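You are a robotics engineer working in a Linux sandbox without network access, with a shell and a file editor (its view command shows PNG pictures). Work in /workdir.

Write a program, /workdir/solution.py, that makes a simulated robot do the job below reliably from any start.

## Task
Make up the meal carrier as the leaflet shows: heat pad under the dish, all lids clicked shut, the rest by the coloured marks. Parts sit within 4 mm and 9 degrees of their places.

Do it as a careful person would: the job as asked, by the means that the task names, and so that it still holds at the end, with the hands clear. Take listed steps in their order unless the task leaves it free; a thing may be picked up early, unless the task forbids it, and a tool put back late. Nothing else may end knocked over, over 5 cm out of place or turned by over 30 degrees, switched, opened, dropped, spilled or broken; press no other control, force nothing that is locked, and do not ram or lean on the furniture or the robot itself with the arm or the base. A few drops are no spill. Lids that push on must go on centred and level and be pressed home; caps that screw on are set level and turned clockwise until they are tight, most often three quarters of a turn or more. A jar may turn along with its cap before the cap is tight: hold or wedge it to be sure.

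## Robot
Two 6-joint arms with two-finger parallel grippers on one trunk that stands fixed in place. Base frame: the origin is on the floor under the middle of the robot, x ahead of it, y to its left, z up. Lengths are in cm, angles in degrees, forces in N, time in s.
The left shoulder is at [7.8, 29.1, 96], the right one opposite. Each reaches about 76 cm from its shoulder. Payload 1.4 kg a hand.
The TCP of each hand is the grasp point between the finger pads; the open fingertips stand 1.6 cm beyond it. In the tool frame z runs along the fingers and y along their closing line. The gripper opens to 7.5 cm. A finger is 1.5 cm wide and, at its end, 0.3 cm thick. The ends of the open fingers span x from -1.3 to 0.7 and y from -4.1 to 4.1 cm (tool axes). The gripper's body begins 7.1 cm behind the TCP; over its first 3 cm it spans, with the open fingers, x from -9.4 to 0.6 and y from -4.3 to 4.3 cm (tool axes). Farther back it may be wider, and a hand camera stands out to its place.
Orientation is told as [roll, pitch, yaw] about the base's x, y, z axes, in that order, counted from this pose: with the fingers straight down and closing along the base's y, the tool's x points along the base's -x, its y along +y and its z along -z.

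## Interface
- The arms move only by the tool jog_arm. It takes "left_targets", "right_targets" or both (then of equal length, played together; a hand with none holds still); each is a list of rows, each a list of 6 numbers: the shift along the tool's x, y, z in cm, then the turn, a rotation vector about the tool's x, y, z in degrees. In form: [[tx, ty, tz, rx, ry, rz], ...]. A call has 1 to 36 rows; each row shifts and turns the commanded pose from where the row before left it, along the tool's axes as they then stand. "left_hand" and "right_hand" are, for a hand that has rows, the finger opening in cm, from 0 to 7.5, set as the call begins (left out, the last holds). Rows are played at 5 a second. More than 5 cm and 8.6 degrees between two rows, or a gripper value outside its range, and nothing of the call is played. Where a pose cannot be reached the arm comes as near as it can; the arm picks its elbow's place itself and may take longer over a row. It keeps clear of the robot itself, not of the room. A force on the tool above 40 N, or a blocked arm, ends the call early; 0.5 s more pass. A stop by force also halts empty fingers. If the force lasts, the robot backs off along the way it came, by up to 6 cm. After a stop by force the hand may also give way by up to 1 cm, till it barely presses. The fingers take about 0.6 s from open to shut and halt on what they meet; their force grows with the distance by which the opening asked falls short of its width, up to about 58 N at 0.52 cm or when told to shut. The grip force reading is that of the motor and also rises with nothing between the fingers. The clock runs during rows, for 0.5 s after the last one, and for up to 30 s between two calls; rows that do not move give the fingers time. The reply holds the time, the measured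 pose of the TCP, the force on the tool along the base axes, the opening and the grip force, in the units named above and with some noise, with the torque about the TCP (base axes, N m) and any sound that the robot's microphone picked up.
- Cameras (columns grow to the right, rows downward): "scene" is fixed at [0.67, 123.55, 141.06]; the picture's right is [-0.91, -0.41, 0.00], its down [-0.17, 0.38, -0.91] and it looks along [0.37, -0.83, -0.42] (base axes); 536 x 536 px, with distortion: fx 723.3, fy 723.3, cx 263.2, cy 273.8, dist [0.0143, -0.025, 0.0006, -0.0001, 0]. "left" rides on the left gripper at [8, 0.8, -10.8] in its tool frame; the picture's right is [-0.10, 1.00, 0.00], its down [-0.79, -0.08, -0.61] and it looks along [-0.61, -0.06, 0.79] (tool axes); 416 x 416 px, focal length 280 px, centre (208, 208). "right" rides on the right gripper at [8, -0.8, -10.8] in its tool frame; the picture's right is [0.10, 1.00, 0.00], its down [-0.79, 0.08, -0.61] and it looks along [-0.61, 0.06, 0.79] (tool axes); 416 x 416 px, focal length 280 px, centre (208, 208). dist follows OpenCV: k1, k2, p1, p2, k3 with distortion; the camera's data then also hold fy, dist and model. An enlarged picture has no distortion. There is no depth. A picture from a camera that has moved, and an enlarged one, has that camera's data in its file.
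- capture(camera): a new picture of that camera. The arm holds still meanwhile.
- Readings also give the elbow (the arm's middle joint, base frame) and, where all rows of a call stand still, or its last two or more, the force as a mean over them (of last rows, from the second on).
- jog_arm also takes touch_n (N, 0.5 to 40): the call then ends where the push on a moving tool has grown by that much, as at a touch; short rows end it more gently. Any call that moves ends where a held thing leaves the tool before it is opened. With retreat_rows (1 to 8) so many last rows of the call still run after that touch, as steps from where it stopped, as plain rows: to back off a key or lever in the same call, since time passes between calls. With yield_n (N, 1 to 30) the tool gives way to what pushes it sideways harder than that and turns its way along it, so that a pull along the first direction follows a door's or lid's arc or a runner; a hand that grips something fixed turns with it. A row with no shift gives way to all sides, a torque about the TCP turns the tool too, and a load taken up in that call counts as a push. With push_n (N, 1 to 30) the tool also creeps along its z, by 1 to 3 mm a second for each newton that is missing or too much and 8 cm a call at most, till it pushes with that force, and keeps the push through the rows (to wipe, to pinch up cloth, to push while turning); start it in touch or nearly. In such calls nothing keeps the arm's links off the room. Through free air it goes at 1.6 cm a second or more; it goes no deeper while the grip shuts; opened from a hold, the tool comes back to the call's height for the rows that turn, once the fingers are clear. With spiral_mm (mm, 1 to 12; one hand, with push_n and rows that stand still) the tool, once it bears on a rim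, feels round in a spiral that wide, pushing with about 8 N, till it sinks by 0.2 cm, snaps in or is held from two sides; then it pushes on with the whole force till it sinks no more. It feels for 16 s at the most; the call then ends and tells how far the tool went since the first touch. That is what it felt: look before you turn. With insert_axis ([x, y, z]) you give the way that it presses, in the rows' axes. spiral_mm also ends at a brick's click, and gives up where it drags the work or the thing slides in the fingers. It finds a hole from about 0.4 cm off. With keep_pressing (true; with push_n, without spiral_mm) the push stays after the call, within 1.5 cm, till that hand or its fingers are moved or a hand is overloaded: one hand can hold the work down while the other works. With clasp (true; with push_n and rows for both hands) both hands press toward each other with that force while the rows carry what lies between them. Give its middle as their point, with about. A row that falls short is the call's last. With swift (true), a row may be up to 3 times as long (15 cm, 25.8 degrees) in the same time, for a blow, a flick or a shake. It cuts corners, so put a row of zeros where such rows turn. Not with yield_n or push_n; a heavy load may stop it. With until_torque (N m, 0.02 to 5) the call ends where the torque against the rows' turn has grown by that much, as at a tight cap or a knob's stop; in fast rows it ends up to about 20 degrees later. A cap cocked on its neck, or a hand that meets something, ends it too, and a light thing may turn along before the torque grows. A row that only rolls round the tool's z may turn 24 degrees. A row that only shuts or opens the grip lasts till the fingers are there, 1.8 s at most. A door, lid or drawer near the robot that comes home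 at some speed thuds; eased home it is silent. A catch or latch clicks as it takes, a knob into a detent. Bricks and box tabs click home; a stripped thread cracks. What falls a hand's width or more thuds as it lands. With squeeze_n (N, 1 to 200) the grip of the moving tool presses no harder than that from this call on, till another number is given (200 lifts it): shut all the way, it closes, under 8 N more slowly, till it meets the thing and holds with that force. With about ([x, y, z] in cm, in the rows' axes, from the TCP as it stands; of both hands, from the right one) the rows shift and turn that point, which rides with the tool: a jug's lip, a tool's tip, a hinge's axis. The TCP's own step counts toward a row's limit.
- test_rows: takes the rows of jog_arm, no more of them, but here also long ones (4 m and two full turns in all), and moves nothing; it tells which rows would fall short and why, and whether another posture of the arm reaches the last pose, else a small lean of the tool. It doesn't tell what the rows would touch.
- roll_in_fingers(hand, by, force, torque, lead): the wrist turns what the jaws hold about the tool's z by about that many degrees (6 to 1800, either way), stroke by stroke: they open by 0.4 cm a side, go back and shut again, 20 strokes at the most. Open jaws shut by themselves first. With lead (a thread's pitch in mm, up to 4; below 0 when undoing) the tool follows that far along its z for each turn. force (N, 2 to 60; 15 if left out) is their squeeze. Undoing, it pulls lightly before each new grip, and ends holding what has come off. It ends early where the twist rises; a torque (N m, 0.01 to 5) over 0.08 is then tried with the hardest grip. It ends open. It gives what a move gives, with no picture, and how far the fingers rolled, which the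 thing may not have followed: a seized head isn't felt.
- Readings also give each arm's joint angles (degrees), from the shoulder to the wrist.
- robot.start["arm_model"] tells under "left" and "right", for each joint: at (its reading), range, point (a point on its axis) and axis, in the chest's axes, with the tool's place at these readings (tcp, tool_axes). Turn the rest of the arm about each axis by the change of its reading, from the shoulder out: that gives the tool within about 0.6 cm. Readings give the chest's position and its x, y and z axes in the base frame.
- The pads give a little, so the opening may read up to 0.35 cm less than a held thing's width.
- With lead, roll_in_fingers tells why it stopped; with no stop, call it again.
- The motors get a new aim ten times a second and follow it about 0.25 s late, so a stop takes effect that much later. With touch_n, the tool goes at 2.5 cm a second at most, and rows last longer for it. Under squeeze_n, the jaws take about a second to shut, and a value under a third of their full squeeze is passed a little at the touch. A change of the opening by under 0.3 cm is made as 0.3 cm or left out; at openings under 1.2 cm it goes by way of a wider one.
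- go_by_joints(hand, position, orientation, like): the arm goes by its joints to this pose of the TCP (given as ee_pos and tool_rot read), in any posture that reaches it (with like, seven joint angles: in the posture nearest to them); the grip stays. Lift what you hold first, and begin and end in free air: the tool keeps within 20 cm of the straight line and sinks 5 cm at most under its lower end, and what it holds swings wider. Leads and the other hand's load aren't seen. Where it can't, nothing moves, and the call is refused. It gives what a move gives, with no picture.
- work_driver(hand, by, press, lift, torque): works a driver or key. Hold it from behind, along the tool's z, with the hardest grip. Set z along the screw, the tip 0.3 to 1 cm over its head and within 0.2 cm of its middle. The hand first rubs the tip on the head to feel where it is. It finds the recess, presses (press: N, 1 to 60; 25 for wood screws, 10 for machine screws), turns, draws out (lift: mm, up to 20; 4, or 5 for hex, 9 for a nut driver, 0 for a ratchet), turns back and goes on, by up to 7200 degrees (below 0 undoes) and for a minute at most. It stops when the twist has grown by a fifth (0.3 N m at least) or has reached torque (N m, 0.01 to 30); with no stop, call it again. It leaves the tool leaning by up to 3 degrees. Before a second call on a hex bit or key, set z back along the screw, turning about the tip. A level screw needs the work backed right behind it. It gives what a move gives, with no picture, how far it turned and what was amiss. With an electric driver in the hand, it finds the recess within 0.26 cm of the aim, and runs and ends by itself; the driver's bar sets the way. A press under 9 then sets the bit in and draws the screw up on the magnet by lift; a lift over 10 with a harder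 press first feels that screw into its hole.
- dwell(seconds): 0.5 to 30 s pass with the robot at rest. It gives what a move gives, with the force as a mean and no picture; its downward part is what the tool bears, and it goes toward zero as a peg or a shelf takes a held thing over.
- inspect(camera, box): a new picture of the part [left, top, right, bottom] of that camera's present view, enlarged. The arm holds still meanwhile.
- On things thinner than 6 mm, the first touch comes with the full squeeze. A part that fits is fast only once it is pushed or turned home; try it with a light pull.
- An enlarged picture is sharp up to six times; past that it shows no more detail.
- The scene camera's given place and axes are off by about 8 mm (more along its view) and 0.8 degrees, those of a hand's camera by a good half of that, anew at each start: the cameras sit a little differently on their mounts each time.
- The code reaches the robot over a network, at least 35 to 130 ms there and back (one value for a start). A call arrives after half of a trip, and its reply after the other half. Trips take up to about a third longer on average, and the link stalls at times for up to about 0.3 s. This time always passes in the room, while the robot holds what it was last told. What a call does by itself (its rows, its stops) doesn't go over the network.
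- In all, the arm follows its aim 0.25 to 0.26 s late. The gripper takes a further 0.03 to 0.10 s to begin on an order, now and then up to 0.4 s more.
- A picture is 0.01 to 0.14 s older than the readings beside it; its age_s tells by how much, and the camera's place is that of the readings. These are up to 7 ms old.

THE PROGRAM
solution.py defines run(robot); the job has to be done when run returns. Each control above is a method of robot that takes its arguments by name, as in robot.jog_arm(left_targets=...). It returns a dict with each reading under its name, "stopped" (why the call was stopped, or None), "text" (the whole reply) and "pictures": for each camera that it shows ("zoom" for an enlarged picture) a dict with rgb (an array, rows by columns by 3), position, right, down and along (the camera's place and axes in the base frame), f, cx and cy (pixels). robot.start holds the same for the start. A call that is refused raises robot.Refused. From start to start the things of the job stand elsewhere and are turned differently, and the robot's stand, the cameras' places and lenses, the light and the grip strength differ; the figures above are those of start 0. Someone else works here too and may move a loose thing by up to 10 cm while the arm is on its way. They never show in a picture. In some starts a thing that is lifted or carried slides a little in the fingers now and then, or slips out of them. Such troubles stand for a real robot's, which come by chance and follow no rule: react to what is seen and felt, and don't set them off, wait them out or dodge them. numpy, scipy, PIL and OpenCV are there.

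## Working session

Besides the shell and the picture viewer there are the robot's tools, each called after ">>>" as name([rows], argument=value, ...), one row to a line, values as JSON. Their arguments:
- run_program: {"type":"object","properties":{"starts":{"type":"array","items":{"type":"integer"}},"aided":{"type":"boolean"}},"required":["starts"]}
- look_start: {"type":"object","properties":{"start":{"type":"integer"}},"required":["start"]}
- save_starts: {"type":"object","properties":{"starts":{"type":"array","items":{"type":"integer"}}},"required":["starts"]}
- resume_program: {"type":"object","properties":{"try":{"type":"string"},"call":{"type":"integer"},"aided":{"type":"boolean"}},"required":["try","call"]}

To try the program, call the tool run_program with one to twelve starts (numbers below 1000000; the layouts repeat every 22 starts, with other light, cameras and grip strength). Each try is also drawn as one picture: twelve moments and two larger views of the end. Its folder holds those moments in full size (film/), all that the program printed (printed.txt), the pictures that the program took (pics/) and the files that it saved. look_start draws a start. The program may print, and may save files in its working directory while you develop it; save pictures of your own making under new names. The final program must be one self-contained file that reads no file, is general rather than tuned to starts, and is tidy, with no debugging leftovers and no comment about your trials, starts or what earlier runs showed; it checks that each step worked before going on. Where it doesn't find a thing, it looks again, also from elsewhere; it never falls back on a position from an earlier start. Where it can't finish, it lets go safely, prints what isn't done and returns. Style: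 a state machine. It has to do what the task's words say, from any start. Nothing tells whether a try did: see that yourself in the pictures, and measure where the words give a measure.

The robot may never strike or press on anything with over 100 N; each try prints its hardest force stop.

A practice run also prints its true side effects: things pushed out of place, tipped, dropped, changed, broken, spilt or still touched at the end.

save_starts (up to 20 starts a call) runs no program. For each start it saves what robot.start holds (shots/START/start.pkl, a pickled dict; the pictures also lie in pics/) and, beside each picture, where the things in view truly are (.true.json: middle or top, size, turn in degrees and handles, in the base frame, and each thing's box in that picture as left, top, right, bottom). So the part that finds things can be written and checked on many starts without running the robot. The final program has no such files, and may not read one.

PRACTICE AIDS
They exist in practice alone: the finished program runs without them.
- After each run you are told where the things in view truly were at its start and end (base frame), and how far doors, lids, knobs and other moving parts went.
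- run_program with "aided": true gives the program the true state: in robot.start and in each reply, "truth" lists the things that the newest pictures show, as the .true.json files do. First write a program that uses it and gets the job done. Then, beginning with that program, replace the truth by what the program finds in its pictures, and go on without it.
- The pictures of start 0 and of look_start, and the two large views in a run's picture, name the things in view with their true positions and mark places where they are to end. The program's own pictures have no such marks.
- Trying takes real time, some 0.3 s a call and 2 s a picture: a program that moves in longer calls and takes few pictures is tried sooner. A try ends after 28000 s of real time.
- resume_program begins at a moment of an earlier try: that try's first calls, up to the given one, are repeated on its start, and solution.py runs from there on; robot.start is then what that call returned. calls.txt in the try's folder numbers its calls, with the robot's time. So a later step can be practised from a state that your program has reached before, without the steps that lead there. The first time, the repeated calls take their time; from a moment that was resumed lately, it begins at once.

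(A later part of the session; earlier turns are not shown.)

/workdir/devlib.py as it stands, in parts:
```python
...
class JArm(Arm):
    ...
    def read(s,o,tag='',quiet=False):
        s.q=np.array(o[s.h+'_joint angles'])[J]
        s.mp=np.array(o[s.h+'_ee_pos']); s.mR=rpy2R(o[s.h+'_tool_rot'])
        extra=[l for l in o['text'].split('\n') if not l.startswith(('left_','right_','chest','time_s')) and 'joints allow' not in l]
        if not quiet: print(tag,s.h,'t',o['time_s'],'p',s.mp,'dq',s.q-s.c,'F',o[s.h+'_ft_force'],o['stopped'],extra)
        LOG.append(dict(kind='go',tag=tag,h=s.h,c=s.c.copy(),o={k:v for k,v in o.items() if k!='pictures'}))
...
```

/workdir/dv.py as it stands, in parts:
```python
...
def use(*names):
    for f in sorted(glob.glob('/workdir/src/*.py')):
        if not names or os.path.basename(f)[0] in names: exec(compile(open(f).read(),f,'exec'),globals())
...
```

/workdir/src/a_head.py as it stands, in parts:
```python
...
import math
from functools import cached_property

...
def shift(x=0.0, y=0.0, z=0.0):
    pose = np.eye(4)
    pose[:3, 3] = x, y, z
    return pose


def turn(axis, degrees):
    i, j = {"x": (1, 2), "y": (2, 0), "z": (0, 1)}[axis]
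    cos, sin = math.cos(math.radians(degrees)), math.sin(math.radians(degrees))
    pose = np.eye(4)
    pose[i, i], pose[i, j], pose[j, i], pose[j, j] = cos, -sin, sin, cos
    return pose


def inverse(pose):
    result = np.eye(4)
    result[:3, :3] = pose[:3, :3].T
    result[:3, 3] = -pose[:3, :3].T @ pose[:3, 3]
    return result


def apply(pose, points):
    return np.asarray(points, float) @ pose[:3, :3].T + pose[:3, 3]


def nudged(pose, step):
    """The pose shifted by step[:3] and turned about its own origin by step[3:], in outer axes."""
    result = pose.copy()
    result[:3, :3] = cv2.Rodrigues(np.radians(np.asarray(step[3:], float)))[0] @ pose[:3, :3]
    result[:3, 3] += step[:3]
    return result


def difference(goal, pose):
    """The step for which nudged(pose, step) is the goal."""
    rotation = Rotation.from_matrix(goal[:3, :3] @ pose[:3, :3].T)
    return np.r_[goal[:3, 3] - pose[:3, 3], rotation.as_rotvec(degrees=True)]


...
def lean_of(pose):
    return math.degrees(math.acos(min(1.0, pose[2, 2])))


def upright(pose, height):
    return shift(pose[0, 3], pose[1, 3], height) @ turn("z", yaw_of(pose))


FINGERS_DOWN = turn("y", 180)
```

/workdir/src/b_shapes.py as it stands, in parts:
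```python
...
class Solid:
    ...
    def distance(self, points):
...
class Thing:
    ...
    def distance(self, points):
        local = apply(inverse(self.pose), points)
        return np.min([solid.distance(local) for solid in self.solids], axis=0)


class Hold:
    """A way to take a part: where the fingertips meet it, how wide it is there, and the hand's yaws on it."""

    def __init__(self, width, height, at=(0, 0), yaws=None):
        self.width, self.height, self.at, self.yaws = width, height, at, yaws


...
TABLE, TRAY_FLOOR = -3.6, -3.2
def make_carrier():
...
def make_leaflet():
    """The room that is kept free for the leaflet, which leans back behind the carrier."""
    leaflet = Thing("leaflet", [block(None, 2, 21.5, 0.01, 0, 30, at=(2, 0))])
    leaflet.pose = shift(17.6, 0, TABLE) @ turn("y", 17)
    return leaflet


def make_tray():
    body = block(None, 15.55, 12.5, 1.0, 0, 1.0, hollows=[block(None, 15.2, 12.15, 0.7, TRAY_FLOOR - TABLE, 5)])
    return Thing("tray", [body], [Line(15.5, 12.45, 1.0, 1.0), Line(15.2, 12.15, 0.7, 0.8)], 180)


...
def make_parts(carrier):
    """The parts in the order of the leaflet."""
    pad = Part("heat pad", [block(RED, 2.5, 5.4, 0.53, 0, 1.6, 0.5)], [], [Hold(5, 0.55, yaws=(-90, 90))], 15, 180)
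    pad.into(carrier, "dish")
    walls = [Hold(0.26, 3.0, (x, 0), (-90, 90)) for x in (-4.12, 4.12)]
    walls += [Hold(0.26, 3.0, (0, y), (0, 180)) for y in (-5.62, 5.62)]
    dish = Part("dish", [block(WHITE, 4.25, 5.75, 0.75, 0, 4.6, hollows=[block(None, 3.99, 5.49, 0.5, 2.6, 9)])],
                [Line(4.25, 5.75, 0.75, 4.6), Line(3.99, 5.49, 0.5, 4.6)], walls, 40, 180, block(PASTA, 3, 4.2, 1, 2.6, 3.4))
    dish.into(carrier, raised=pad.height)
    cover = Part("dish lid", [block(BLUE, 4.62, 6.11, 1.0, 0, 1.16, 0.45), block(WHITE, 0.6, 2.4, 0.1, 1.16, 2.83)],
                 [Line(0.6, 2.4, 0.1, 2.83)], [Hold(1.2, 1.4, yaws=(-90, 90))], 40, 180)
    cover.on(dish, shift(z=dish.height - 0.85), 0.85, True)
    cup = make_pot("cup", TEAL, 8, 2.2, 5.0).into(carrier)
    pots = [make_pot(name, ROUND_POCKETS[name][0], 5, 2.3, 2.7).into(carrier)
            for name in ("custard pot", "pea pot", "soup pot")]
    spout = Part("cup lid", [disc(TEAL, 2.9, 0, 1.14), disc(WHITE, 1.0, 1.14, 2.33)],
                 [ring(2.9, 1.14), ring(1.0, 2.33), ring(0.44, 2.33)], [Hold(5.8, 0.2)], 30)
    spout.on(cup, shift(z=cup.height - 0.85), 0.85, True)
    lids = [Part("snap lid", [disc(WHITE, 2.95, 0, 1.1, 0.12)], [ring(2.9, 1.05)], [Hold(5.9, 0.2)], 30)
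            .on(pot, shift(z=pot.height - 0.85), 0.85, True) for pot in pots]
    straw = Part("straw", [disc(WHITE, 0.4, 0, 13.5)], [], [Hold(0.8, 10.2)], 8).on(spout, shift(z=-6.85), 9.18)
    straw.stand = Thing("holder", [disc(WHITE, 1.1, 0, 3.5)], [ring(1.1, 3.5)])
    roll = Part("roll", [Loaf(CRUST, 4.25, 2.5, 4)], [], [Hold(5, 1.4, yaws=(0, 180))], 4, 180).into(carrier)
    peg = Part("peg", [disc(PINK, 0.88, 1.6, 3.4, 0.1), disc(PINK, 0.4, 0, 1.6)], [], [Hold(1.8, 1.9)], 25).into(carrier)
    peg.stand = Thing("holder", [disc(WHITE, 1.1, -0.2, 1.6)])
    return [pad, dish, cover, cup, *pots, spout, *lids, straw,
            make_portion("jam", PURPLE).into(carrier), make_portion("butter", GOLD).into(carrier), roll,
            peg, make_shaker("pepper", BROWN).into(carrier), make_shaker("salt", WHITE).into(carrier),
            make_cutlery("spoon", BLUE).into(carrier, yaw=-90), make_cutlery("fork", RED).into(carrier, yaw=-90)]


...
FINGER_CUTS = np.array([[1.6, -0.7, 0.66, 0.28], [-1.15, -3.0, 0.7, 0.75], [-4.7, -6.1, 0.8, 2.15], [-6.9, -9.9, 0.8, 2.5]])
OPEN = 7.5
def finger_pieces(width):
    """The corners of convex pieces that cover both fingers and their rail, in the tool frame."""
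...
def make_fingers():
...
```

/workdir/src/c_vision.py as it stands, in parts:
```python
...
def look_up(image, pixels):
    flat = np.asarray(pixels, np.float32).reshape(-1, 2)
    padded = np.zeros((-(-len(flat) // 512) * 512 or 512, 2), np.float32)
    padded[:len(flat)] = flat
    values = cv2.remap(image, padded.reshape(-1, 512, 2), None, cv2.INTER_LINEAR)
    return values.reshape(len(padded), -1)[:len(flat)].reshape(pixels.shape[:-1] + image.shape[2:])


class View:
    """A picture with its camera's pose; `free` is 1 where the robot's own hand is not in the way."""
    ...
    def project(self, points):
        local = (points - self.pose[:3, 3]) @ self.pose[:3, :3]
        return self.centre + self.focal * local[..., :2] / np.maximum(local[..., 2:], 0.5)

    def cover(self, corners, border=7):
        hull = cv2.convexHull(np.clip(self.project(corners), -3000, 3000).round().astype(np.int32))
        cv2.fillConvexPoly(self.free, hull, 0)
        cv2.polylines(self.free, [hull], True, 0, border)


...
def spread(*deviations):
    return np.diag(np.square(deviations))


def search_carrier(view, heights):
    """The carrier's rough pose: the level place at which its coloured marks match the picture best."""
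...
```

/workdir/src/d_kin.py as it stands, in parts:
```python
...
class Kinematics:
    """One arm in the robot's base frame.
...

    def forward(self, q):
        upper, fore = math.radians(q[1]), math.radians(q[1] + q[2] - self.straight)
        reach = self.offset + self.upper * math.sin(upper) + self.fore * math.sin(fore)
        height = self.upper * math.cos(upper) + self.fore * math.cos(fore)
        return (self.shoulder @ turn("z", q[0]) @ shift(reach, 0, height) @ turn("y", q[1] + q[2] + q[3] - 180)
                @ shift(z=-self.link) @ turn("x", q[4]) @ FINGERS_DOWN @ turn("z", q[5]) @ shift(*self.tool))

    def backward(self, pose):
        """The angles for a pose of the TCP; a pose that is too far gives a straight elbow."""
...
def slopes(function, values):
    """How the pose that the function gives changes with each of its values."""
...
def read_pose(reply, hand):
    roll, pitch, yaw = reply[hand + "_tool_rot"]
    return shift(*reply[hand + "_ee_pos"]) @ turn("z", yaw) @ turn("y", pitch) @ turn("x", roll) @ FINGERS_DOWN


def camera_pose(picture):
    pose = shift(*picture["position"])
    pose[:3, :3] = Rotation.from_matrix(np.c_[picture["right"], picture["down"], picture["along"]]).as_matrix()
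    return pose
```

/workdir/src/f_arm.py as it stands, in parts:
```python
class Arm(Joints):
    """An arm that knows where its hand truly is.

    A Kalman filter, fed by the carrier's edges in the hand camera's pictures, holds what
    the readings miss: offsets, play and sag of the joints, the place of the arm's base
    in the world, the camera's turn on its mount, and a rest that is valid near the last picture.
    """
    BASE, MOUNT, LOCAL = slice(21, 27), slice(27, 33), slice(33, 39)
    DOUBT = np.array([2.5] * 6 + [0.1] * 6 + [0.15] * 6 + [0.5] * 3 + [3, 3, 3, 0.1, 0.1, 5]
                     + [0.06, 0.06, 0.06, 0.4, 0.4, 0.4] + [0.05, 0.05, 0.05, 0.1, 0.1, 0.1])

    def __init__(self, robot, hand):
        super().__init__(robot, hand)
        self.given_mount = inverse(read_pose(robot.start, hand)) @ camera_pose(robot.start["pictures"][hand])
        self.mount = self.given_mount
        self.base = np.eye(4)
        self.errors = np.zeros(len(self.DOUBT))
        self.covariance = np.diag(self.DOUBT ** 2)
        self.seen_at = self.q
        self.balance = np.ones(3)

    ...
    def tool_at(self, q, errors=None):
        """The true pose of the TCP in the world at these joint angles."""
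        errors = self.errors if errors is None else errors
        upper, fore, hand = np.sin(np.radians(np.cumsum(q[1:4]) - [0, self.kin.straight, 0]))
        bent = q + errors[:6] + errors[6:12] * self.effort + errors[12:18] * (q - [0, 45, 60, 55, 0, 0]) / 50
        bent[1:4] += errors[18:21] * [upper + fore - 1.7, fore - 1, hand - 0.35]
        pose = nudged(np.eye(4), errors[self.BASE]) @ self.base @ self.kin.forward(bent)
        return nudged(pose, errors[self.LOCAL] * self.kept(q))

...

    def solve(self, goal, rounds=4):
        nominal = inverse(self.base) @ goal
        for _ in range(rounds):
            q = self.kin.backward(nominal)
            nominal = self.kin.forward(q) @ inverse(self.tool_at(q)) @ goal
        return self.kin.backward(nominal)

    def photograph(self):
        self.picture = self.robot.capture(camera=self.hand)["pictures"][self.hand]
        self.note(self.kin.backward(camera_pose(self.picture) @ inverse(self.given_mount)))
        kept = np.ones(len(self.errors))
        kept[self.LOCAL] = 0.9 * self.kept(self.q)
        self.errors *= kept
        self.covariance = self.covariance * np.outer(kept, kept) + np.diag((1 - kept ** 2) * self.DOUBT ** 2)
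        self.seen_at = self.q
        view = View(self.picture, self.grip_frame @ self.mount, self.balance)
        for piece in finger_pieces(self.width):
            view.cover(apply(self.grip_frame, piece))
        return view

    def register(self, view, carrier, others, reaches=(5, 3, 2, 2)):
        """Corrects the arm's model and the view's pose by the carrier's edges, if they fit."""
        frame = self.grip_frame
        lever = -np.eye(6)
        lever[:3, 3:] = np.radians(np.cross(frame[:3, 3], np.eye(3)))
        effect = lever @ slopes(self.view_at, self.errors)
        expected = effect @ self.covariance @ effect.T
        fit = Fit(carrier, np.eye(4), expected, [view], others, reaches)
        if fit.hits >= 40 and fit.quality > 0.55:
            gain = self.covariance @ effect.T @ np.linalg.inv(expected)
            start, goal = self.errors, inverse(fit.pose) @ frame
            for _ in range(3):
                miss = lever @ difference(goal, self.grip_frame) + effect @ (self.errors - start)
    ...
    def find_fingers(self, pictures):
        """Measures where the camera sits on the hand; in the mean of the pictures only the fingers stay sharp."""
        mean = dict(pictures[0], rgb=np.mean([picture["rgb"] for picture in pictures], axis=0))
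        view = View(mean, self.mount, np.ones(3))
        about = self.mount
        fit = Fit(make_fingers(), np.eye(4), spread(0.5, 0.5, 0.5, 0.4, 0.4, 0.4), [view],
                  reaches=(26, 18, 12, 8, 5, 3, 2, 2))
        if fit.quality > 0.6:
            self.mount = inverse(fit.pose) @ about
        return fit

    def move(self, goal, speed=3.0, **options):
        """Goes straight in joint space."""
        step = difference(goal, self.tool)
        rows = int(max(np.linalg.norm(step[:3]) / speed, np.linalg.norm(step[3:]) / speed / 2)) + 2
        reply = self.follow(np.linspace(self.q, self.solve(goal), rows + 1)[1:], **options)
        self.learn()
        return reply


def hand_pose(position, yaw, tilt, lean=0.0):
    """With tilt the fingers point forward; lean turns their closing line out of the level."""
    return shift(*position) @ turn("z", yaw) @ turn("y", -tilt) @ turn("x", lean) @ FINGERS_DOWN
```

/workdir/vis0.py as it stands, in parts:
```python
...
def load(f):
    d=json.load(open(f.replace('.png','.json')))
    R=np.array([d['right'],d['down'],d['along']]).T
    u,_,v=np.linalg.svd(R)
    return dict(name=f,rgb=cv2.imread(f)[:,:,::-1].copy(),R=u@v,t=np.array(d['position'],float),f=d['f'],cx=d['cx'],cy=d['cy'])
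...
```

```bash
cd /workdir; cat > src/e_joints.py <<'EOF'

class Joints:
    """Drives one arm by its joint angles and makes up for their friction.

    A joint at rest stays put while its command is within a band, `sag` +- `friction` from its reading.
    """
    BACKLASH = np.array([0.13, 0, 0, 0, 0, 0])

    def __init__(self, robot, hand):
        self.robot, self.hand = robot, hand
        self.kin = Kinematics(robot.start["arm_model"][hand], np.array(robot.start["chest position"]))
        self.sag = np.array([0, 0.05, -0.7, 0.35, 0, 0])
        self.friction = np.array([0.35, 1.75, 1.0, 1.15, 1.15, 0.9])
        self.sag_doubt = np.full(6, 0.3)
        self.breakaway = {1: np.full(6, 0.2), -1: np.full(6, 0.2)}
        self.command = self.q = self.kin.backward(read_pose(robot.start, hand))
        self.synchronous = True
        self.heard = ""
        self.take(robot.start)

    def take(self, reply):
        """Keeps the readings of a reply; the TCP's place refines the rounded joint angles."""
        q = self.kin.angles(reply[self.hand + "_joint angles"])
        weight = np.array([100, 100, 100, 25, 25, 25])
        a = slopes(self.kin.forward, q) * weight[:, None]
        miss = difference(read_pose(reply, self.hand), self.kin.forward(q)) * weight
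        self.note(q + np.linalg.solve(a.T @ a + np.eye(6) * 1000, a.T @ miss))
        self.width = reply[self.hand + "_grip_width"]
        self.force = np.array(reply.get(self.hand + "_mean force", reply[self.hand + "_ft_force"]))

    def note(self, motors):
        self.motors = motors
        self.q = np.clip(self.q, motors - self.BACKLASH, motors + self.BACKLASH)

    def relaxed(self, q, command):
        """The command in the middle of each joint's band; a joint with backlash keeps its command."""
        return np.where(self.BACKLASH > 0, command, q + self.sag)

    def play(self, commands, grip=None, **options):
        """Plays the commanded joint angles, one a row, or more rows where the step is too long."""
        rows, pose, last = [], self.kin.forward(self.command), self.command
        for command in commands:
            step = difference(self.kin.forward(command), pose)
            count = int(max(np.linalg.norm(step[:3]) / 4.5, np.linalg.norm(step[3:]) / 7.8)) + 1
            for q in np.linspace(last, command, count + 1)[1:]:
                goal = self.kin.forward(q)
                rows.append((difference(inverse(pose) @ goal, np.eye(4)).round(5).tolist(), q))
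                pose = goal
            last = command
        if grip is not None:
            options[self.hand + "_hand"] = float(np.clip(grip, 0, OPEN))
        for first in range(0, len(rows), 36):
            batch = rows[first:first + 36]
            reply = self.robot.jog_arm(**{self.hand + "_targets": [row for row, _ in batch]}, **options)
            self.command = batch[-1][1]
            self.take(reply)
            self.heard += reply["text"]
            if reply["stopped"] or "push_n" in options:
                self.command, self.synchronous = self.motors, False
                break
        return reply

    def stay(self, rows, **options):
        return self.play([self.command] * rows, **options)

    def synchronise(self):
        """In free air, after a call that has changed the robot's commanded pose: makes that known again."""
        command = self.motors + self.sag
        pose = self.kin.forward(command)
        angles = Rotation.from_matrix((pose @ FINGERS_DOWN)[:3, :3]).as_euler("xyz", degrees=True)
        self.take(self.robot.go_by_joints(hand=self.hand, position=pose[:3, 3].tolist(), orientation=angles.tolist(),
                                          like=self.kin.reading(command)))
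        self.command, self.synchronous = command, True

    def follow(self, path, free=True, **options):
        """Moves the links through the joint angles of the path; each motor leads by its friction."""
        commands, way, run, anchor = [], np.zeros(6), np.zeros(6), self.q
        lead = self.command - self.q
        for q in path:
            step = np.where(np.abs(q - anchor) > 0.06, q - anchor, 0)
            turned = (step != 0) & (np.sign(step) != way)
            way = np.where(turned, np.sign(step), way)
            run = np.where(turned, 0, run) + np.abs(step)
            lead = np.where(turned, self.sag + way * (self.friction + self.BACKLASH), lead)
            if not commands:
                commands.append(anchor + lead)
            commands.append(q + lead)
            anchor = anchor + step
        last = commands[-1]
        rest = [self.relaxed(path[-1], last)] if free else []
        reply = self.play(commands + [last] * 2 + rest, **options)
        if free and not reply["stopped"]:
            self.learn(last - self.motors, way * (run > 0.75))
        return reply

    def learn(self, lag, way):
        """Corrects the bands of the joints that were sliding at the end of a move."""
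        miss = np.clip(lag - self.sag - way * self.friction, -0.6 - 2 * self.sag_doubt, 0.6 + 2 * self.sag_doubt)
        variance = self.sag_doubt ** 2 + 0.01
        gain = np.abs(way) * variance / (variance + 0.08)
        self.sag = self.sag + gain * miss
        self.friction = np.clip(self.friction + 0.3 * way * (1 - gain) * miss, 0.15, 3)
        self.sag_doubt = np.sqrt(variance * (1 - gain))

    def tap(self, step):
        """Makes a very small step: the command leaves the band for a moment only."""
        way = np.sign(step) * (np.abs(step) > 0.06)
        start, middle = self.q, self.relaxed(self.q + step * np.abs(way), self.command)
        breakaway = np.where(way > 0, self.breakaway[1], self.breakaway[-1])
        pulse = self.relaxed(start, self.command) + way * (self.friction + breakaway + np.abs(step) / 0.8)
        self.play([pulse, pulse, middle, middle])
        went = (self.q - start) * way
        short = np.where(went < 0.03, np.maximum(np.abs(step), 0.3), np.abs(step) - went)
        for sign, values in self.breakaway.items():
            values += 0.7 * np.clip(short, -0.5, 0.5) * (way == sign)

EOF
python3 - <<'EOF'
s=open('/workdir/src/d_kin.py').read()
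s=s.replace('''    def forward(self, q):''','''    def reading(self, q):
        return np.insert(self.sign * q + self.ZERO, 2, 0).tolist()

    def forward(self, q):''')
open('/workdir/src/d_kin.py','w').write(s)
s=open('/workdir/src/f_arm.py').read()
s=s.replace("offsets, play and sag of the joints","offsets, gains and sag of the joints")
s=s.replace("slice(21, 27), slice(27, 33), slice(33, 39)","slice(15, 21), slice(21, 27), slice(27, 33)")
s=s.replace("[2.5] * 6 + [0.1] * 6 + [0.15] * 6","[2.5] * 6 + [0.15] * 6")
s=s.replace("q + errors[:6] + errors[6:12] * self.effort + errors[12:18] *","q + errors[:6] + errors[6:12] *").replace("errors[18:21]","errors[12:15]")
a=s.index("    def solve(self");b=s.index("    def photograph")
s=s[:a]+'''    def solve(self, goal, rounds=4):
        nominal = inverse(self.base) @ goal
        for _ in range(rounds):
            q = self.kin.backward(nominal)
            nominal = self.kin.forward(q) @ inverse(self.tool_at(q)) @ goal
        return self.kin.backward(nominal)

    def nearest(self, goal):
        """The joint angles for the goal, which is drawn toward the shoulder if it is too far."""
        inward = (self.base @ self.kin.shoulder)[:2, 3] - goal[:2, 3]
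        for step in np.linspace(0, 0.4, 60):
            q = self.solve(shift(*(step * inward)) @ goal, 2)
            if q[2] - self.kin.straight > 9:
                break
        return np.clip(self.solve(shift(*(step * inward)) @ goal), self.kin.low + 3, self.kin.high - 3)

    def path(self, start, goal, speed):
        """Joint angles along a straight line that starts and ends gently, at about `speed` cm a row."""
        (first, from_yaw), (last, to_yaw) = (split_yaw(pose) for pose in (start, goal))
        step = difference(last, first)
        length = max(np.linalg.norm(step[:3]), np.linalg.norm(step[3:]) / 2, abs(to_yaw - from_yaw) / 2)
        shares = np.linspace(0, 1, int(1.2 * length / speed) + 3)[1:]
        path = []
        for share in shares - 0.08 * np.sin(2 * np.pi * shares):
            pose = nudged(first, share * step)
            path.append(self.nearest(nudged(pose, [0, 0, 0, 0, 0, from_yaw + share * (to_yaw - from_yaw)])))
        return path

    def move(self, goal, speed=3.0, **options):
        return self.follow(self.path(self.tool, goal, speed), **options)

'''+s[b:]
a=s.index("    def move(self, goal, speed=3.0, **options):\n        \"\"\"Goes");b=s.index("def hand_pose")
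s=s[:a].rstrip()+"\n\n\n"+s[b:]
s=s.replace('''        view = View(self.picture, self.grip_frame @ self.mount, self.balance)
        for piece in finger_pieces(self.width):
            view.cover(apply(self.grip_frame, piece))
        return view
''','''        return self.view(self.picture)

    def enlarge(self, points):
        """An enlarged view of the points, which the last picture has shown."""
        pixels = self.view(self.picture).project(points)
        size = len(self.picture["rgb"])
        side = np.clip(np.ptp(pixels, axis=0).max() + 24, size / 4, size - 2)
        corner = np.clip((pixels.min(axis=0) + pixels.max(axis=0) - side) / 2, 0, size - side - 1)
        box = np.r_[corner.astype(int), corner.astype(int) + int(side)]
        picture = self.robot.inspect(camera=self.hand, box=box.tolist())["pictures"]["zoom"]
        return self.view(picture)

    def view(self, picture):
        frame = self.grip_frame
        view = View(picture, frame @ self.mount @ inverse(camera_pose(self.picture)) @ camera_pose(picture), self.balance)
        for piece in finger_pieces(self.width):
            view.cover(apply(frame, piece), round(view.focal / 40))
        return view
''')
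s=s.rstrip()+'''


def split_yaw(pose):
    """A hand's pose turned back to yaw zero, and its yaw."""
    yaw = math.degrees(math.atan2(-pose[0, 1], pose[1, 1]))
    return nudged(pose, [0, 0, 0, 0, 0, -yaw]), yaw

'''
open('/workdir/src/f_arm.py','w').write(s)
EOF
cat > src/g_plan.py <<'EOF'

# ---------------------------------------------------------------- planning

@lru_cache(maxsize=None)
def hand_cloud(opening):
    """Balls (x, y, z, radius) that cover the hand, in the tool frame."""
    balls = []
    for z in np.r_[1.6:-2:-0.45, -2.5:-7:-0.8]:
        back, front, thick = (np.interp(-z, -FINGER_CUTS[:, 0], FINGER_CUTS[:, k]) for k in (1, 2, 3))
        for x in np.linspace(back, front, int((front - back) / 0.8) + 2):
            balls += [(x, side * (opening / 2 + y), z, 0.05 * max(-z, 0)) for side in (1, -1) for y in (0, thick)]
    rail = max(4.3, opening / 2 + 2.6)
    for x in np.linspace(-9.9, 0.9, 9):
        balls += [(x, y, -6.8, 0.6) for y in np.linspace(-rail, rail, 9)] + [(x, y, -9, 0.6) for y in (-rail, rail)]
    balls += [(-4.4, 0, z, 4.2) for z in range(-12, -24, -3)]
    balls += [(x, 0, -12.9, 2.2) for x in (1, 3, 5, 7)] + [(9.2, y, -12.4, 2.1) for y in (-0.9, 0.9)]
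    return np.array(balls)


def thing_cloud(thing, pose):
    """Balls that cover a thing which has the given pose."""
    rims = [np.linspace(solid.corners[:52:3], solid.corners[-52::3], int(solid.high - solid.low) + 2)
            for solid in thing.solids if not isinstance(solid, Loaf)] or [thing.solids[0].corners[::5]]
    points = apply(pose, np.vstack([rim.reshape(-1, 3) for rim in rims]))
    return np.c_[points, np.zeros(len(points))]


def gaps(balls, pose, things):
    """How far the balls, carried by the pose, are from the table and from each solid near them."""
    points, radii = apply(pose, balls[:, :3]), balls[:, 3]
    result = [np.min(points[:, 2] - radii) - TABLE]
    for thing in things:
        near = np.linalg.norm(points - thing.pose[:3, 3], axis=1) - radii < thing.bound + 2
        if near.any():
            local = apply(inverse(thing.pose), points[near])
            result += [np.min(solid.distance(local) - radii[near]) for solid in thing.solids]
    return np.array(result)


def route(arm, goal, things, load=None):
    """The lowest clear way of the hand and its load to the goal: up, across and down."""
    start, balls = arm.tool, hand_cloud(round(arm.width + 0.4, 1))
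    balls = balls if load is None else np.vstack([balls, load])
    for level in np.arange(min(start[2, 3], goal[2, 3]), 24, 1.5):
        first, last = (shift(z=max(level - pose[2, 3], 0)) @ pose for pose in (start, goal))
        across = arm.path(first, last, 3.0)
        probes = [arm.nearest(first)] + [q for a, b in zip([arm.nearest(first)] + across, across) for q in ((a + b) / 2, b)]
        if all(gaps(balls, arm.tool_at(q), things).min() > 1.3 for q in probes):
            break
    up = arm.path(start, first, 2.0) if first[2, 3] > start[2, 3] + 0.1 else []
    down = arm.path(last, goal, 2.0) if last[2, 3] > goal[2, 3] + 0.1 else []
    return up + across + down


TIP = shift(0.3, 0, 1.6)


class Grip:
    """The TCP's pose on a part, with the cost of its oddities."""

    def __init__(self, hold, yaw, tilt, twist=0, slide=0):
        self.hold, self.twist = hold, twist
        height = hold.height + 0.36 * abs(math.sin(math.radians(tilt)))
        place = apply(turn("z", yaw), (slide, 0, height)) + (*hold.at, 0)
        self.pose = hand_pose(place, yaw - twist, tilt) @ inverse(TIP)
        self.settled = hand_pose(place, yaw, tilt) @ inverse(TIP)
        self.opening = min(hold.width / math.cos(math.radians(twist)) + 0.04 * abs(twist) + 1.7, OPEN - 0.1)
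        self.cost = ((tilt - 20) / 45) ** 2 + abs(twist) / 12 + abs(slide) / 8


def grips(part):
    for hold in part.holds:
        for yaw in hold.yaws or (0,):
            for tilt in range(0, 46, 5):
                yield Grip(hold, yaw, tilt)
                if hold.slide and tilt >= 30:
                    yield from (Grip(hold, yaw, tilt, twist, hold.slide) for twist in range(-25, 26, 5))


def turns(part):
    """The turns after which the part looks the same."""
    return [turn("z", yaw) for yaw in range(0, 360, part.period or 10)]


def pose_cost(arm, tool, opening, things, rise):
    """How awkward a pose of the hand is: near the end of its reach, twisted, or close to things."""
    q = arm.solve(tool, 1)
    margin = min(arm.kin.margin(q), arm.kin.margin(arm.solve(shift(z=rise) @ tool, 1)))
    if margin < 2:
        return math.inf
    crowding = np.exp(-np.maximum(gaps(hand_cloud(round(opening, 1)), tool, things), -2) / 0.3).sum()
    return 1.5 * math.exp(-margin / 7) + (q[4] / 60) ** 2 + (q[5] / 200) ** 2 + 2 * crowding


def best_turn(arm, part, pose, grip_pose, opening, things, rise):
    """Of the part's like poses, the one that suits the hand best, with its cost."""
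    things = [thing for thing in things if np.linalg.norm(thing.pose[:2, 3] - pose[:2, 3]) < thing.bound + 22]
    outward = pose[:2, 3] - (arm.base @ arm.kin.shoulder)[:2, 3]
    options = [(math.inf, pose)]
    for like in turns(part):
        tool = pose @ like @ grip_pose
        if (tool[1, 1] * outward[0] - tool[0, 1] * outward[1]) / np.linalg.norm(outward) > -0.5:
            options.append((pose_cost(arm, tool, opening, things, rise), pose @ like))
    return min(options, key=lambda option: option[0])


class Transfer:
    """The best way for one arm to take a part from one pose to another."""

    def __init__(self, arm, part, source, target, things, depth):
        self.arm, self.target, self.cost = arm, target, math.inf
        standing = copy.copy(part)
        standing.pose = source
        for grip in grips(part):
            take, _ = best_turn(arm, part, source, grip.pose, grip.opening, things + [standing], 5)
            if grip.cost + take < self.cost:
                put, _ = best_turn(arm, part, target, grip.settled, grip.hold.width + 0.8, things, depth + 2)
                if grip.cost + take + put < self.cost:
                    self.cost, self.grip = grip.cost + take + put, grip

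EOF
sed -i 's/from functools import cached_property/from functools import cached_property, lru_cache/' src/a_head.py
python3 - <<'EOF'
s=open('/workdir/src/b_shapes.py').read()
s=s.replace('''    """A way to take a part: where the fingertips meet it, how wide it is there, and the hand's yaws on it."""

    def __init__(self, width, height, at=(0, 0), yaws=None):
        self.width, self.height, self.at, self.yaws = width, height, at, yaws''','''    """A way to take a part: how wide it is there, where the fingertips meet it, the hand's yaws on it,
    and how far along the part they may go when the place itself is out of reach."""

    def __init__(self, width, height, at=(0, 0), yaws=None, slide=0):
        self.width, self.height, self.at, self.yaws, self.slide = width, height, at, yaws, slide''')
s=s.replace("[Hold(5, 0.55, yaws=(-90, 90))]","[Hold(5, 0.5, yaws=(90,), slide=2.5)]")
s=s.replace('''    walls = [Hold(0.26, 3.0, (x, 0), (-90, 90)) for x in (-4.12, 4.12)]
    walls += [Hold(0.26, 3.0, (0, y), (0, 180)) for y in (-5.62, 5.62)]
''','''    walls = [Hold(0.26, 3.0, (4.12, 0), (-90, 90)), Hold(0.26, 3.0, (0, 5.62), (0, 180))]
''')
s=s.replace("[Hold(1.2, 1.4, yaws=(-90, 90))]","[Hold(1.2, 1.4, yaws=(90,))]").replace("[Hold(5, 1.4, yaws=(0, 180))]","[Hold(5, 1.4, yaws=(0,))]")
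open('/workdir/src/b_shapes.py','w').write(s)
EOF
cat > p1.py <<'EOF'
exec(open('/workdir/dv.py').read());use('a','b','c','d','e','f','g')
class R: pass
POS={'heat pad':(11.6,27.9),'dish':(-9.1,27.9),'dish lid':(2.2,28),'roll':(9.8,40.3),'fork':(-5.7,42.7),'spoon':(-5.7,37.5),'custard pot':(-2.3,-24.7),'soup pot':(-2.3,-33),'pea pot':(-2.2,-41.3),'cup':(6.1,-41.3),'cup lid':(6.1,-33),'butter':(5.2,-24),'jam':(12,-23.9),'salt':(9.15,-28.1),'pepper':(13.4,-31.1),'peg':(13.5,-36.4),'straw':(13.5,-41.9)}
for cx,cy in ((51.8,5.4),(48.2,16))[int(sys.argv[1]):][:1]:
    r=R();r.start=pickle.load(open('shots/3/start.pkl','rb'));arms=[Arm(r,'left'),Arm(r,'right')]
    for a in arms: a.base=inverse(shift(cx,cy,79.6)@turn('z',-1))
    C=make_carrier();parts=make_parts(C);fx=[C,make_leaflet()];ly=[-24.7,-33,-41.3]
    for y in(33,-33): t=make_tray();t.pose=shift(.6,y,TABLE);fx.append(t)
    for p in parts:
        p.pose=shift(*(POS[p.name] if p.name in POS else (-10.6,ly.pop(0))),-3.0 if p.name=='peg' else -3.2)
        if p.stand: p.stand.pose=p.pose;fx.append(p.stand)
    def show(T,p,src,th):
        if T.cost==math.inf: return 'none'
        g=T.grip;c1,a=best_turn(T.arm,p,src,g.pose,g.opening,th,5);c2,b=best_turn(T.arm,p,T.target,g.settled,g.hold.width+.8,th,p.depth+2)
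        return f"{T.arm.hand} {T.cost:.2f}({c1:.2f},{c2:.2f}) tilt {180-lean_of(g.pose):.0f} tw {g.twist} yaw {split_yaw(a@g.pose)[1]:.0f}>{split_yaw(b@g.settled)[1]:.0f} at {g.hold.at}"
    for p in parts:
        t0=time.time();th=fx+[o for o in parts if o is not p];seat=p.host.pose@p.seat
        D=min((Transfer(a,p,p.pose,seat,th,p.depth) for a in arms),key=lambda t:t.cost);out=show(D,p,p.pose,th)
        if D.cost>3.5 and not p.period and p.name!='straw':
            sp=shift(-3.8,-8.2,0);out+=' || '+show(Transfer(arms[1],p,p.pose,sp,th,0),p,p.pose,th)+' | '+show(Transfer(arms[0],p,sp,seat,th,p.depth),p,sp,th)
        print(p.name,round(time.time()-t0,1),out,flush=True);p.pose=seat
EOF
python3 p1.py 0 > /tmp/a.txt & python3 p1.py 1; wait; cat /tmp/a.txt
```

```text
heat pad 0.1 left 7.19(1.93,3.89) tilt 35 tw 10 yaw 80>-90 at (0, 0)
dish 0.1 left 0.56(0.02,0.02) tilt 20 tw 0 yaw -0>-0 at (0, 5.62)
dish lid 0.0 left 1.53(0.22,0.25) tilt 10 tw 0 yaw 90>-90 at (0, 0)
cup 0.3 right 0.31(0.00,0.07) tilt 35 tw 0 yaw 10>30 at (0, 0)
custard pot 0.6 left 0.53(0.02,0.38) tilt 25 tw 0 yaw -40>-20 at (0, 0)
pea pot 1.0 none || right 0.15(0.01,0.01) tilt 25 tw 0 yaw 10>50 at (0, 0) | left 0.51(0.00,0.39) tilt 20 tw 0 yaw -30>-10 at (0, 0)
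soup pot 0.4 left 0.67(0.05,0.39) tilt 35 tw 0 yaw -50>-0 at (0, 0)
cup lid 0.4 right 1.77(1.30,0.22) tilt 35 tw 0 yaw 20>30 at (0, 0)
snap lid 0.6 left 1.61(1.30,0.13) tilt 25 tw 0 yaw -50>-20 at (0, 0)
snap lid 0.4 left 1.64(1.32,0.14) tilt 25 tw 0 yaw -60>-10 at (0, 0)
snap lid 0.4 left 1.81(1.32,0.14) tilt 40 tw 0 yaw -60>-0 at (0, 0)
straw 0.2 right 0.60(0.01,0.16) tilt 45 tw 0 yaw 10>30 at (0, 0)
jam 0.3 right 1.53(0.26,1.03) tilt 30 tw 0 yaw 50>50 at (0, 0)
butter 0.5 left 1.57(0.23,1.03) tilt 35 tw 0 yaw -40>-20 at (0, 0)
roll 0.0 left 1.81(0.23,1.38) tilt 30 tw 0 yaw -0>-0 at (0, 0)
peg 0.3 right 1.08(0.20,0.74) tilt 25 tw 0 yaw 10>40 at (0, 0)
pepper 0.3 right 0.57(0.08,0.22) tilt 30 tw 0 yaw -0>30 at (0, 0)
salt 0.4 right 0.66(0.00,0.38) tilt 30 tw 0 yaw 20>10 at (0, 0)
spoon 0.0 left 1.65(0.16,1.32) tilt 10 tw 0 yaw -0>-90 at (-2.3, 0)
fork 0.0 left 2.34(0.71,1.46) tilt 10 tw 0 yaw -0>-90 at (-2.3, 0)
heat pad 0.1 left 9.16(1.96,3.97) tilt 40 tw 25 yaw 65>-90 at (0, 0)
dish 0.1 left 0.56(0.02,0.02) tilt 20 tw 0 yaw -0>-0 at (0, 5.62)
dish lid 0.0 left 1.69(0.37,0.29) tilt 15 tw 0 yaw 90>-90 at (0, 0)
cup 0.3 right 0.26(0.00,0.01) tilt 35 tw 0 yaw -10>20 at (0, 0)
custard pot 0.4 right 0.83(0.02,0.49) tilt 40 tw 0 yaw 10>20 at (0, 0)
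pea pot 0.9 none || right 0.13(0.01,0.01) tilt 20 tw 0 yaw -0>30 at (0, 0) | left 0.58(0.00,0.40) tilt 30 tw 0 yaw -40>-20 at (0, 0)
soup pot 0.9 none || right 0.13(0.00,0.01) tilt 20 tw 0 yaw -0>30 at (0, 0) | left 0.55(0.01,0.41) tilt 25 tw 0 yaw -40>-10 at (0, 0)
cup lid 0.4 right 1.72(1.32,0.15) tilt 35 tw 0 yaw 10>20 at (0, 0)
snap lid 0.4 left 1.78(1.33,0.18) tilt 35 tw 0 yaw -60>-30 at (0, 0)
snap lid 0.3 left 2.26(1.48,0.30) tilt 45 tw 0 yaw -60>-0 at (0, 0)
snap lid 0.9 none || right 2.56(1.37,1.03) tilt 20 tw 0 yaw -40>30 at (0, 0) | left 1.37(1.03,0.17) tilt 25 tw 0 yaw -40>-10 at (0, 0)
straw 0.2 right 0.53(0.01,0.09) tilt 45 tw 0 yaw -10>20 at (0, 0)
jam 0.3 right 1.68(0.40,1.03) tilt 30 tw 0 yaw 40>30 at (0, 0)
butter 0.4 right 1.61(0.30,1.07) tilt 30 tw 0 yaw 30>30 at (0, 0)
roll 0.0 left 1.73(0.10,1.43) tilt 30 tw 0 yaw -0>-0 at (0, 0)
peg 0.3 right 1.13(0.21,0.74) tilt 30 tw 0 yaw -0>30 at (0, 0)
pepper 0.3 right 0.56(0.08,0.21) tilt 30 tw 0 yaw -0>20 at (0, 0)
salt 0.3 right 0.61(0.00,0.33) tilt 30 tw 0 yaw 10>10 at (0, 0)
spoon 0.0 left 1.60(0.14,1.33) tilt 15 tw 0 yaw -0>-90 at (-2.3, 0)
fork 0.0 left 2.24(0.67,1.40) tilt 10 tw 0 yaw -0>-90 at (-2.3, 0)
```

```bash
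cd /workdir; cat > src/h_world.py <<'EOF'

# ---------------------------------------------------------------- what is where

class Unfinished(Exception):
    """The job can't go on."""


class World:
    """The arms, the things on the table, and the looking that keeps their poses up to date."""

    def __init__(self, robot):
        self.arms = [Arm(robot, "left"), Arm(robot, "right")]
        self.carrier = make_carrier()
        self.parts = make_parts(self.carrier)
        self.trays = [make_tray(), make_tray()]
        self.leaflet = make_leaflet()

    def things(self, but=None):
        stands = [part.stand for part in self.parts if part.stand]
        return [thing for thing in [self.carrier, self.leaflet] + self.trays + stands + self.parts
                if thing.pose is not None and thing is not but]

    def find_carrier(self, arm, view):
        """Sets the arm's place in the world from a view of the whole carrier; says whether there was one."""
        chest = apply(arm.base, arm.kin.shoulder[:3, 3])
        guess = search_carrier(view, chest[2] - np.arange(6, 27, 2))
        fit = Fit(self.carrier, guess, spread(2, 2, 2, 4, 4, 4), [view], reaches=(12, 9, 6, 4, 3, 2))
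        if fit.hits < 250 or fit.quality < 0.6:
            return False
        arm.base = inverse(upright(fit.pose, fit.pose[2, 3])) @ arm.base
        return arm.register(arm.view(arm.picture), self.carrier, [], (16, 12, 9, 6, 4, 3, 2, 2)).quality > 0.6

    def calibrate(self, arm):
        """Measures the camera's mount, the arm's place and errors, and the camera's colour cast."""
        side = arm.side
        pictures = [arm.robot.start["pictures"][arm.hand]]
        for y, yaw, tilt in ((28, 0, 10), (12, -20, 15), (0, -30, 15), (-10, -35, 15), (20, -10, 25), (5, -20, 5)):
            arm.move(hand_pose((35, side * y, 100), side * yaw, tilt))
            arm.photograph()
            pictures.append(arm.picture)
            if len(pictures) > 2 and arm.find_fingers(pictures) and self.find_carrier(arm, arm.view(arm.picture)):
                break
        else:
            raise Unfinished("the carrier was not found")
        top = np.mgrid[-12:13, -17:18, 0:1].reshape(3, -1).T
        top = top[self.carrier.distance(top - (0, 0, 0.7)) < -0.69]
        greys = []
        for x, y, z, yaw, tilt, lean in ((-4, 10, 13, -15, 15, 0), (3, 6, 11, -25, 32, 0), (-3, -4, 11, -35, 20, 8),
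                                         (-7, 5, 11, -80, 8, 0), (-2, 12, 13, -65, 22, -8), (-6, 2, 13, 10, 10, 0)):
            arm.move(hand_pose((x, side * y, z), side * yaw, tilt, side * lean))
            view = arm.photograph()
            if arm.register(view, self.carrier, [], (14, 9, 6, 4, 3, 2, 2, 2)).quality > 0.55:
                pixels = view.project(top)
                greys.append(look_up(view.rgb, pixels)[look_up(view.free, pixels) > 0.9])
        if len(greys) < 3:
            raise Unfinished("the %s arm could not be calibrated" % arm.hand)
        arm.balance = np.array(GREY) / np.median(np.vstack(greys), axis=0)

    def look(self, arm, reaches=(8, 6, 4, 3, 2, 2)):
        view = arm.photograph()
        view.fit = arm.register(view, self.carrier, self.things(), reaches)
        return view

    def survey_views(self, arm):
        views = []
        for x, y, z, yaw, tilt in ((-9, 29, 16, -5, 5), (1, 29, 15, 10, 22), (3, 38, 15, 0, 25), (-3, 36, 15, -45, 15)):
            arm.move(hand_pose((x, arm.side * y, z), arm.side * yaw, tilt))
            views.append(self.look(arm))
        return views

    def park(self, arm):
        arm.follow(route(arm, hand_pose((-16, arm.side * 42, 19), 0, 10), self.things()))

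EOF
python3 - <<'EOF'
s=open('/workdir/src/f_arm.py').read()
s=s.replace('''        self.base = np.eye(4)
''','''        self.side = 1 if hand == "left" else -1
        self.base = np.eye(4)
''')
s=s.replace('''        about = self.mount
        fit = Fit(make_fingers()''','''        fit = Fit(make_fingers()''').replace('''inverse(fit.pose) @ about
        return fit''','''inverse(fit.pose) @ self.mount
        return fit.quality > 0.6''')
open('/workdir/src/f_arm.py','w').write(s)
EOF
cat > mk.py <<'EOF'
import glob
def text(): return '\n\n\n'.join(open(f).read().strip('\n') for f in sorted(glob.glob('/workdir/src/*.py')))+'\n'
if __name__=='__main__': open('/workdir/build.py','w').write(text())
EOF
cat > solution.py <<'EOF'
import sys,pickle,time;sys.path.insert(0,'/workdir')
from build import *
np.set_printoptions(precision=2,suppress=True,linewidth=200)
def run(robot):
    t0=time.time();W=World(robot);V={}
    for A in W.arms:
        W.calibrate(A);print(A.hand,A.errors,A.balance,A.sag,A.friction,time.time()-t0)
        V[A.hand]=W.survey_views(A);print([(v.fit.hits,v.fit.count) for v in V[A.hand]]);W.park(A)
    for A in W.arms: A.robot=None
    pickle.dump((W,V),open('sv.pkl','wb'));print(time.time()-t0)
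EOF
python3 mk.py; python3 -c "import build"
```

```text
(no output)
```

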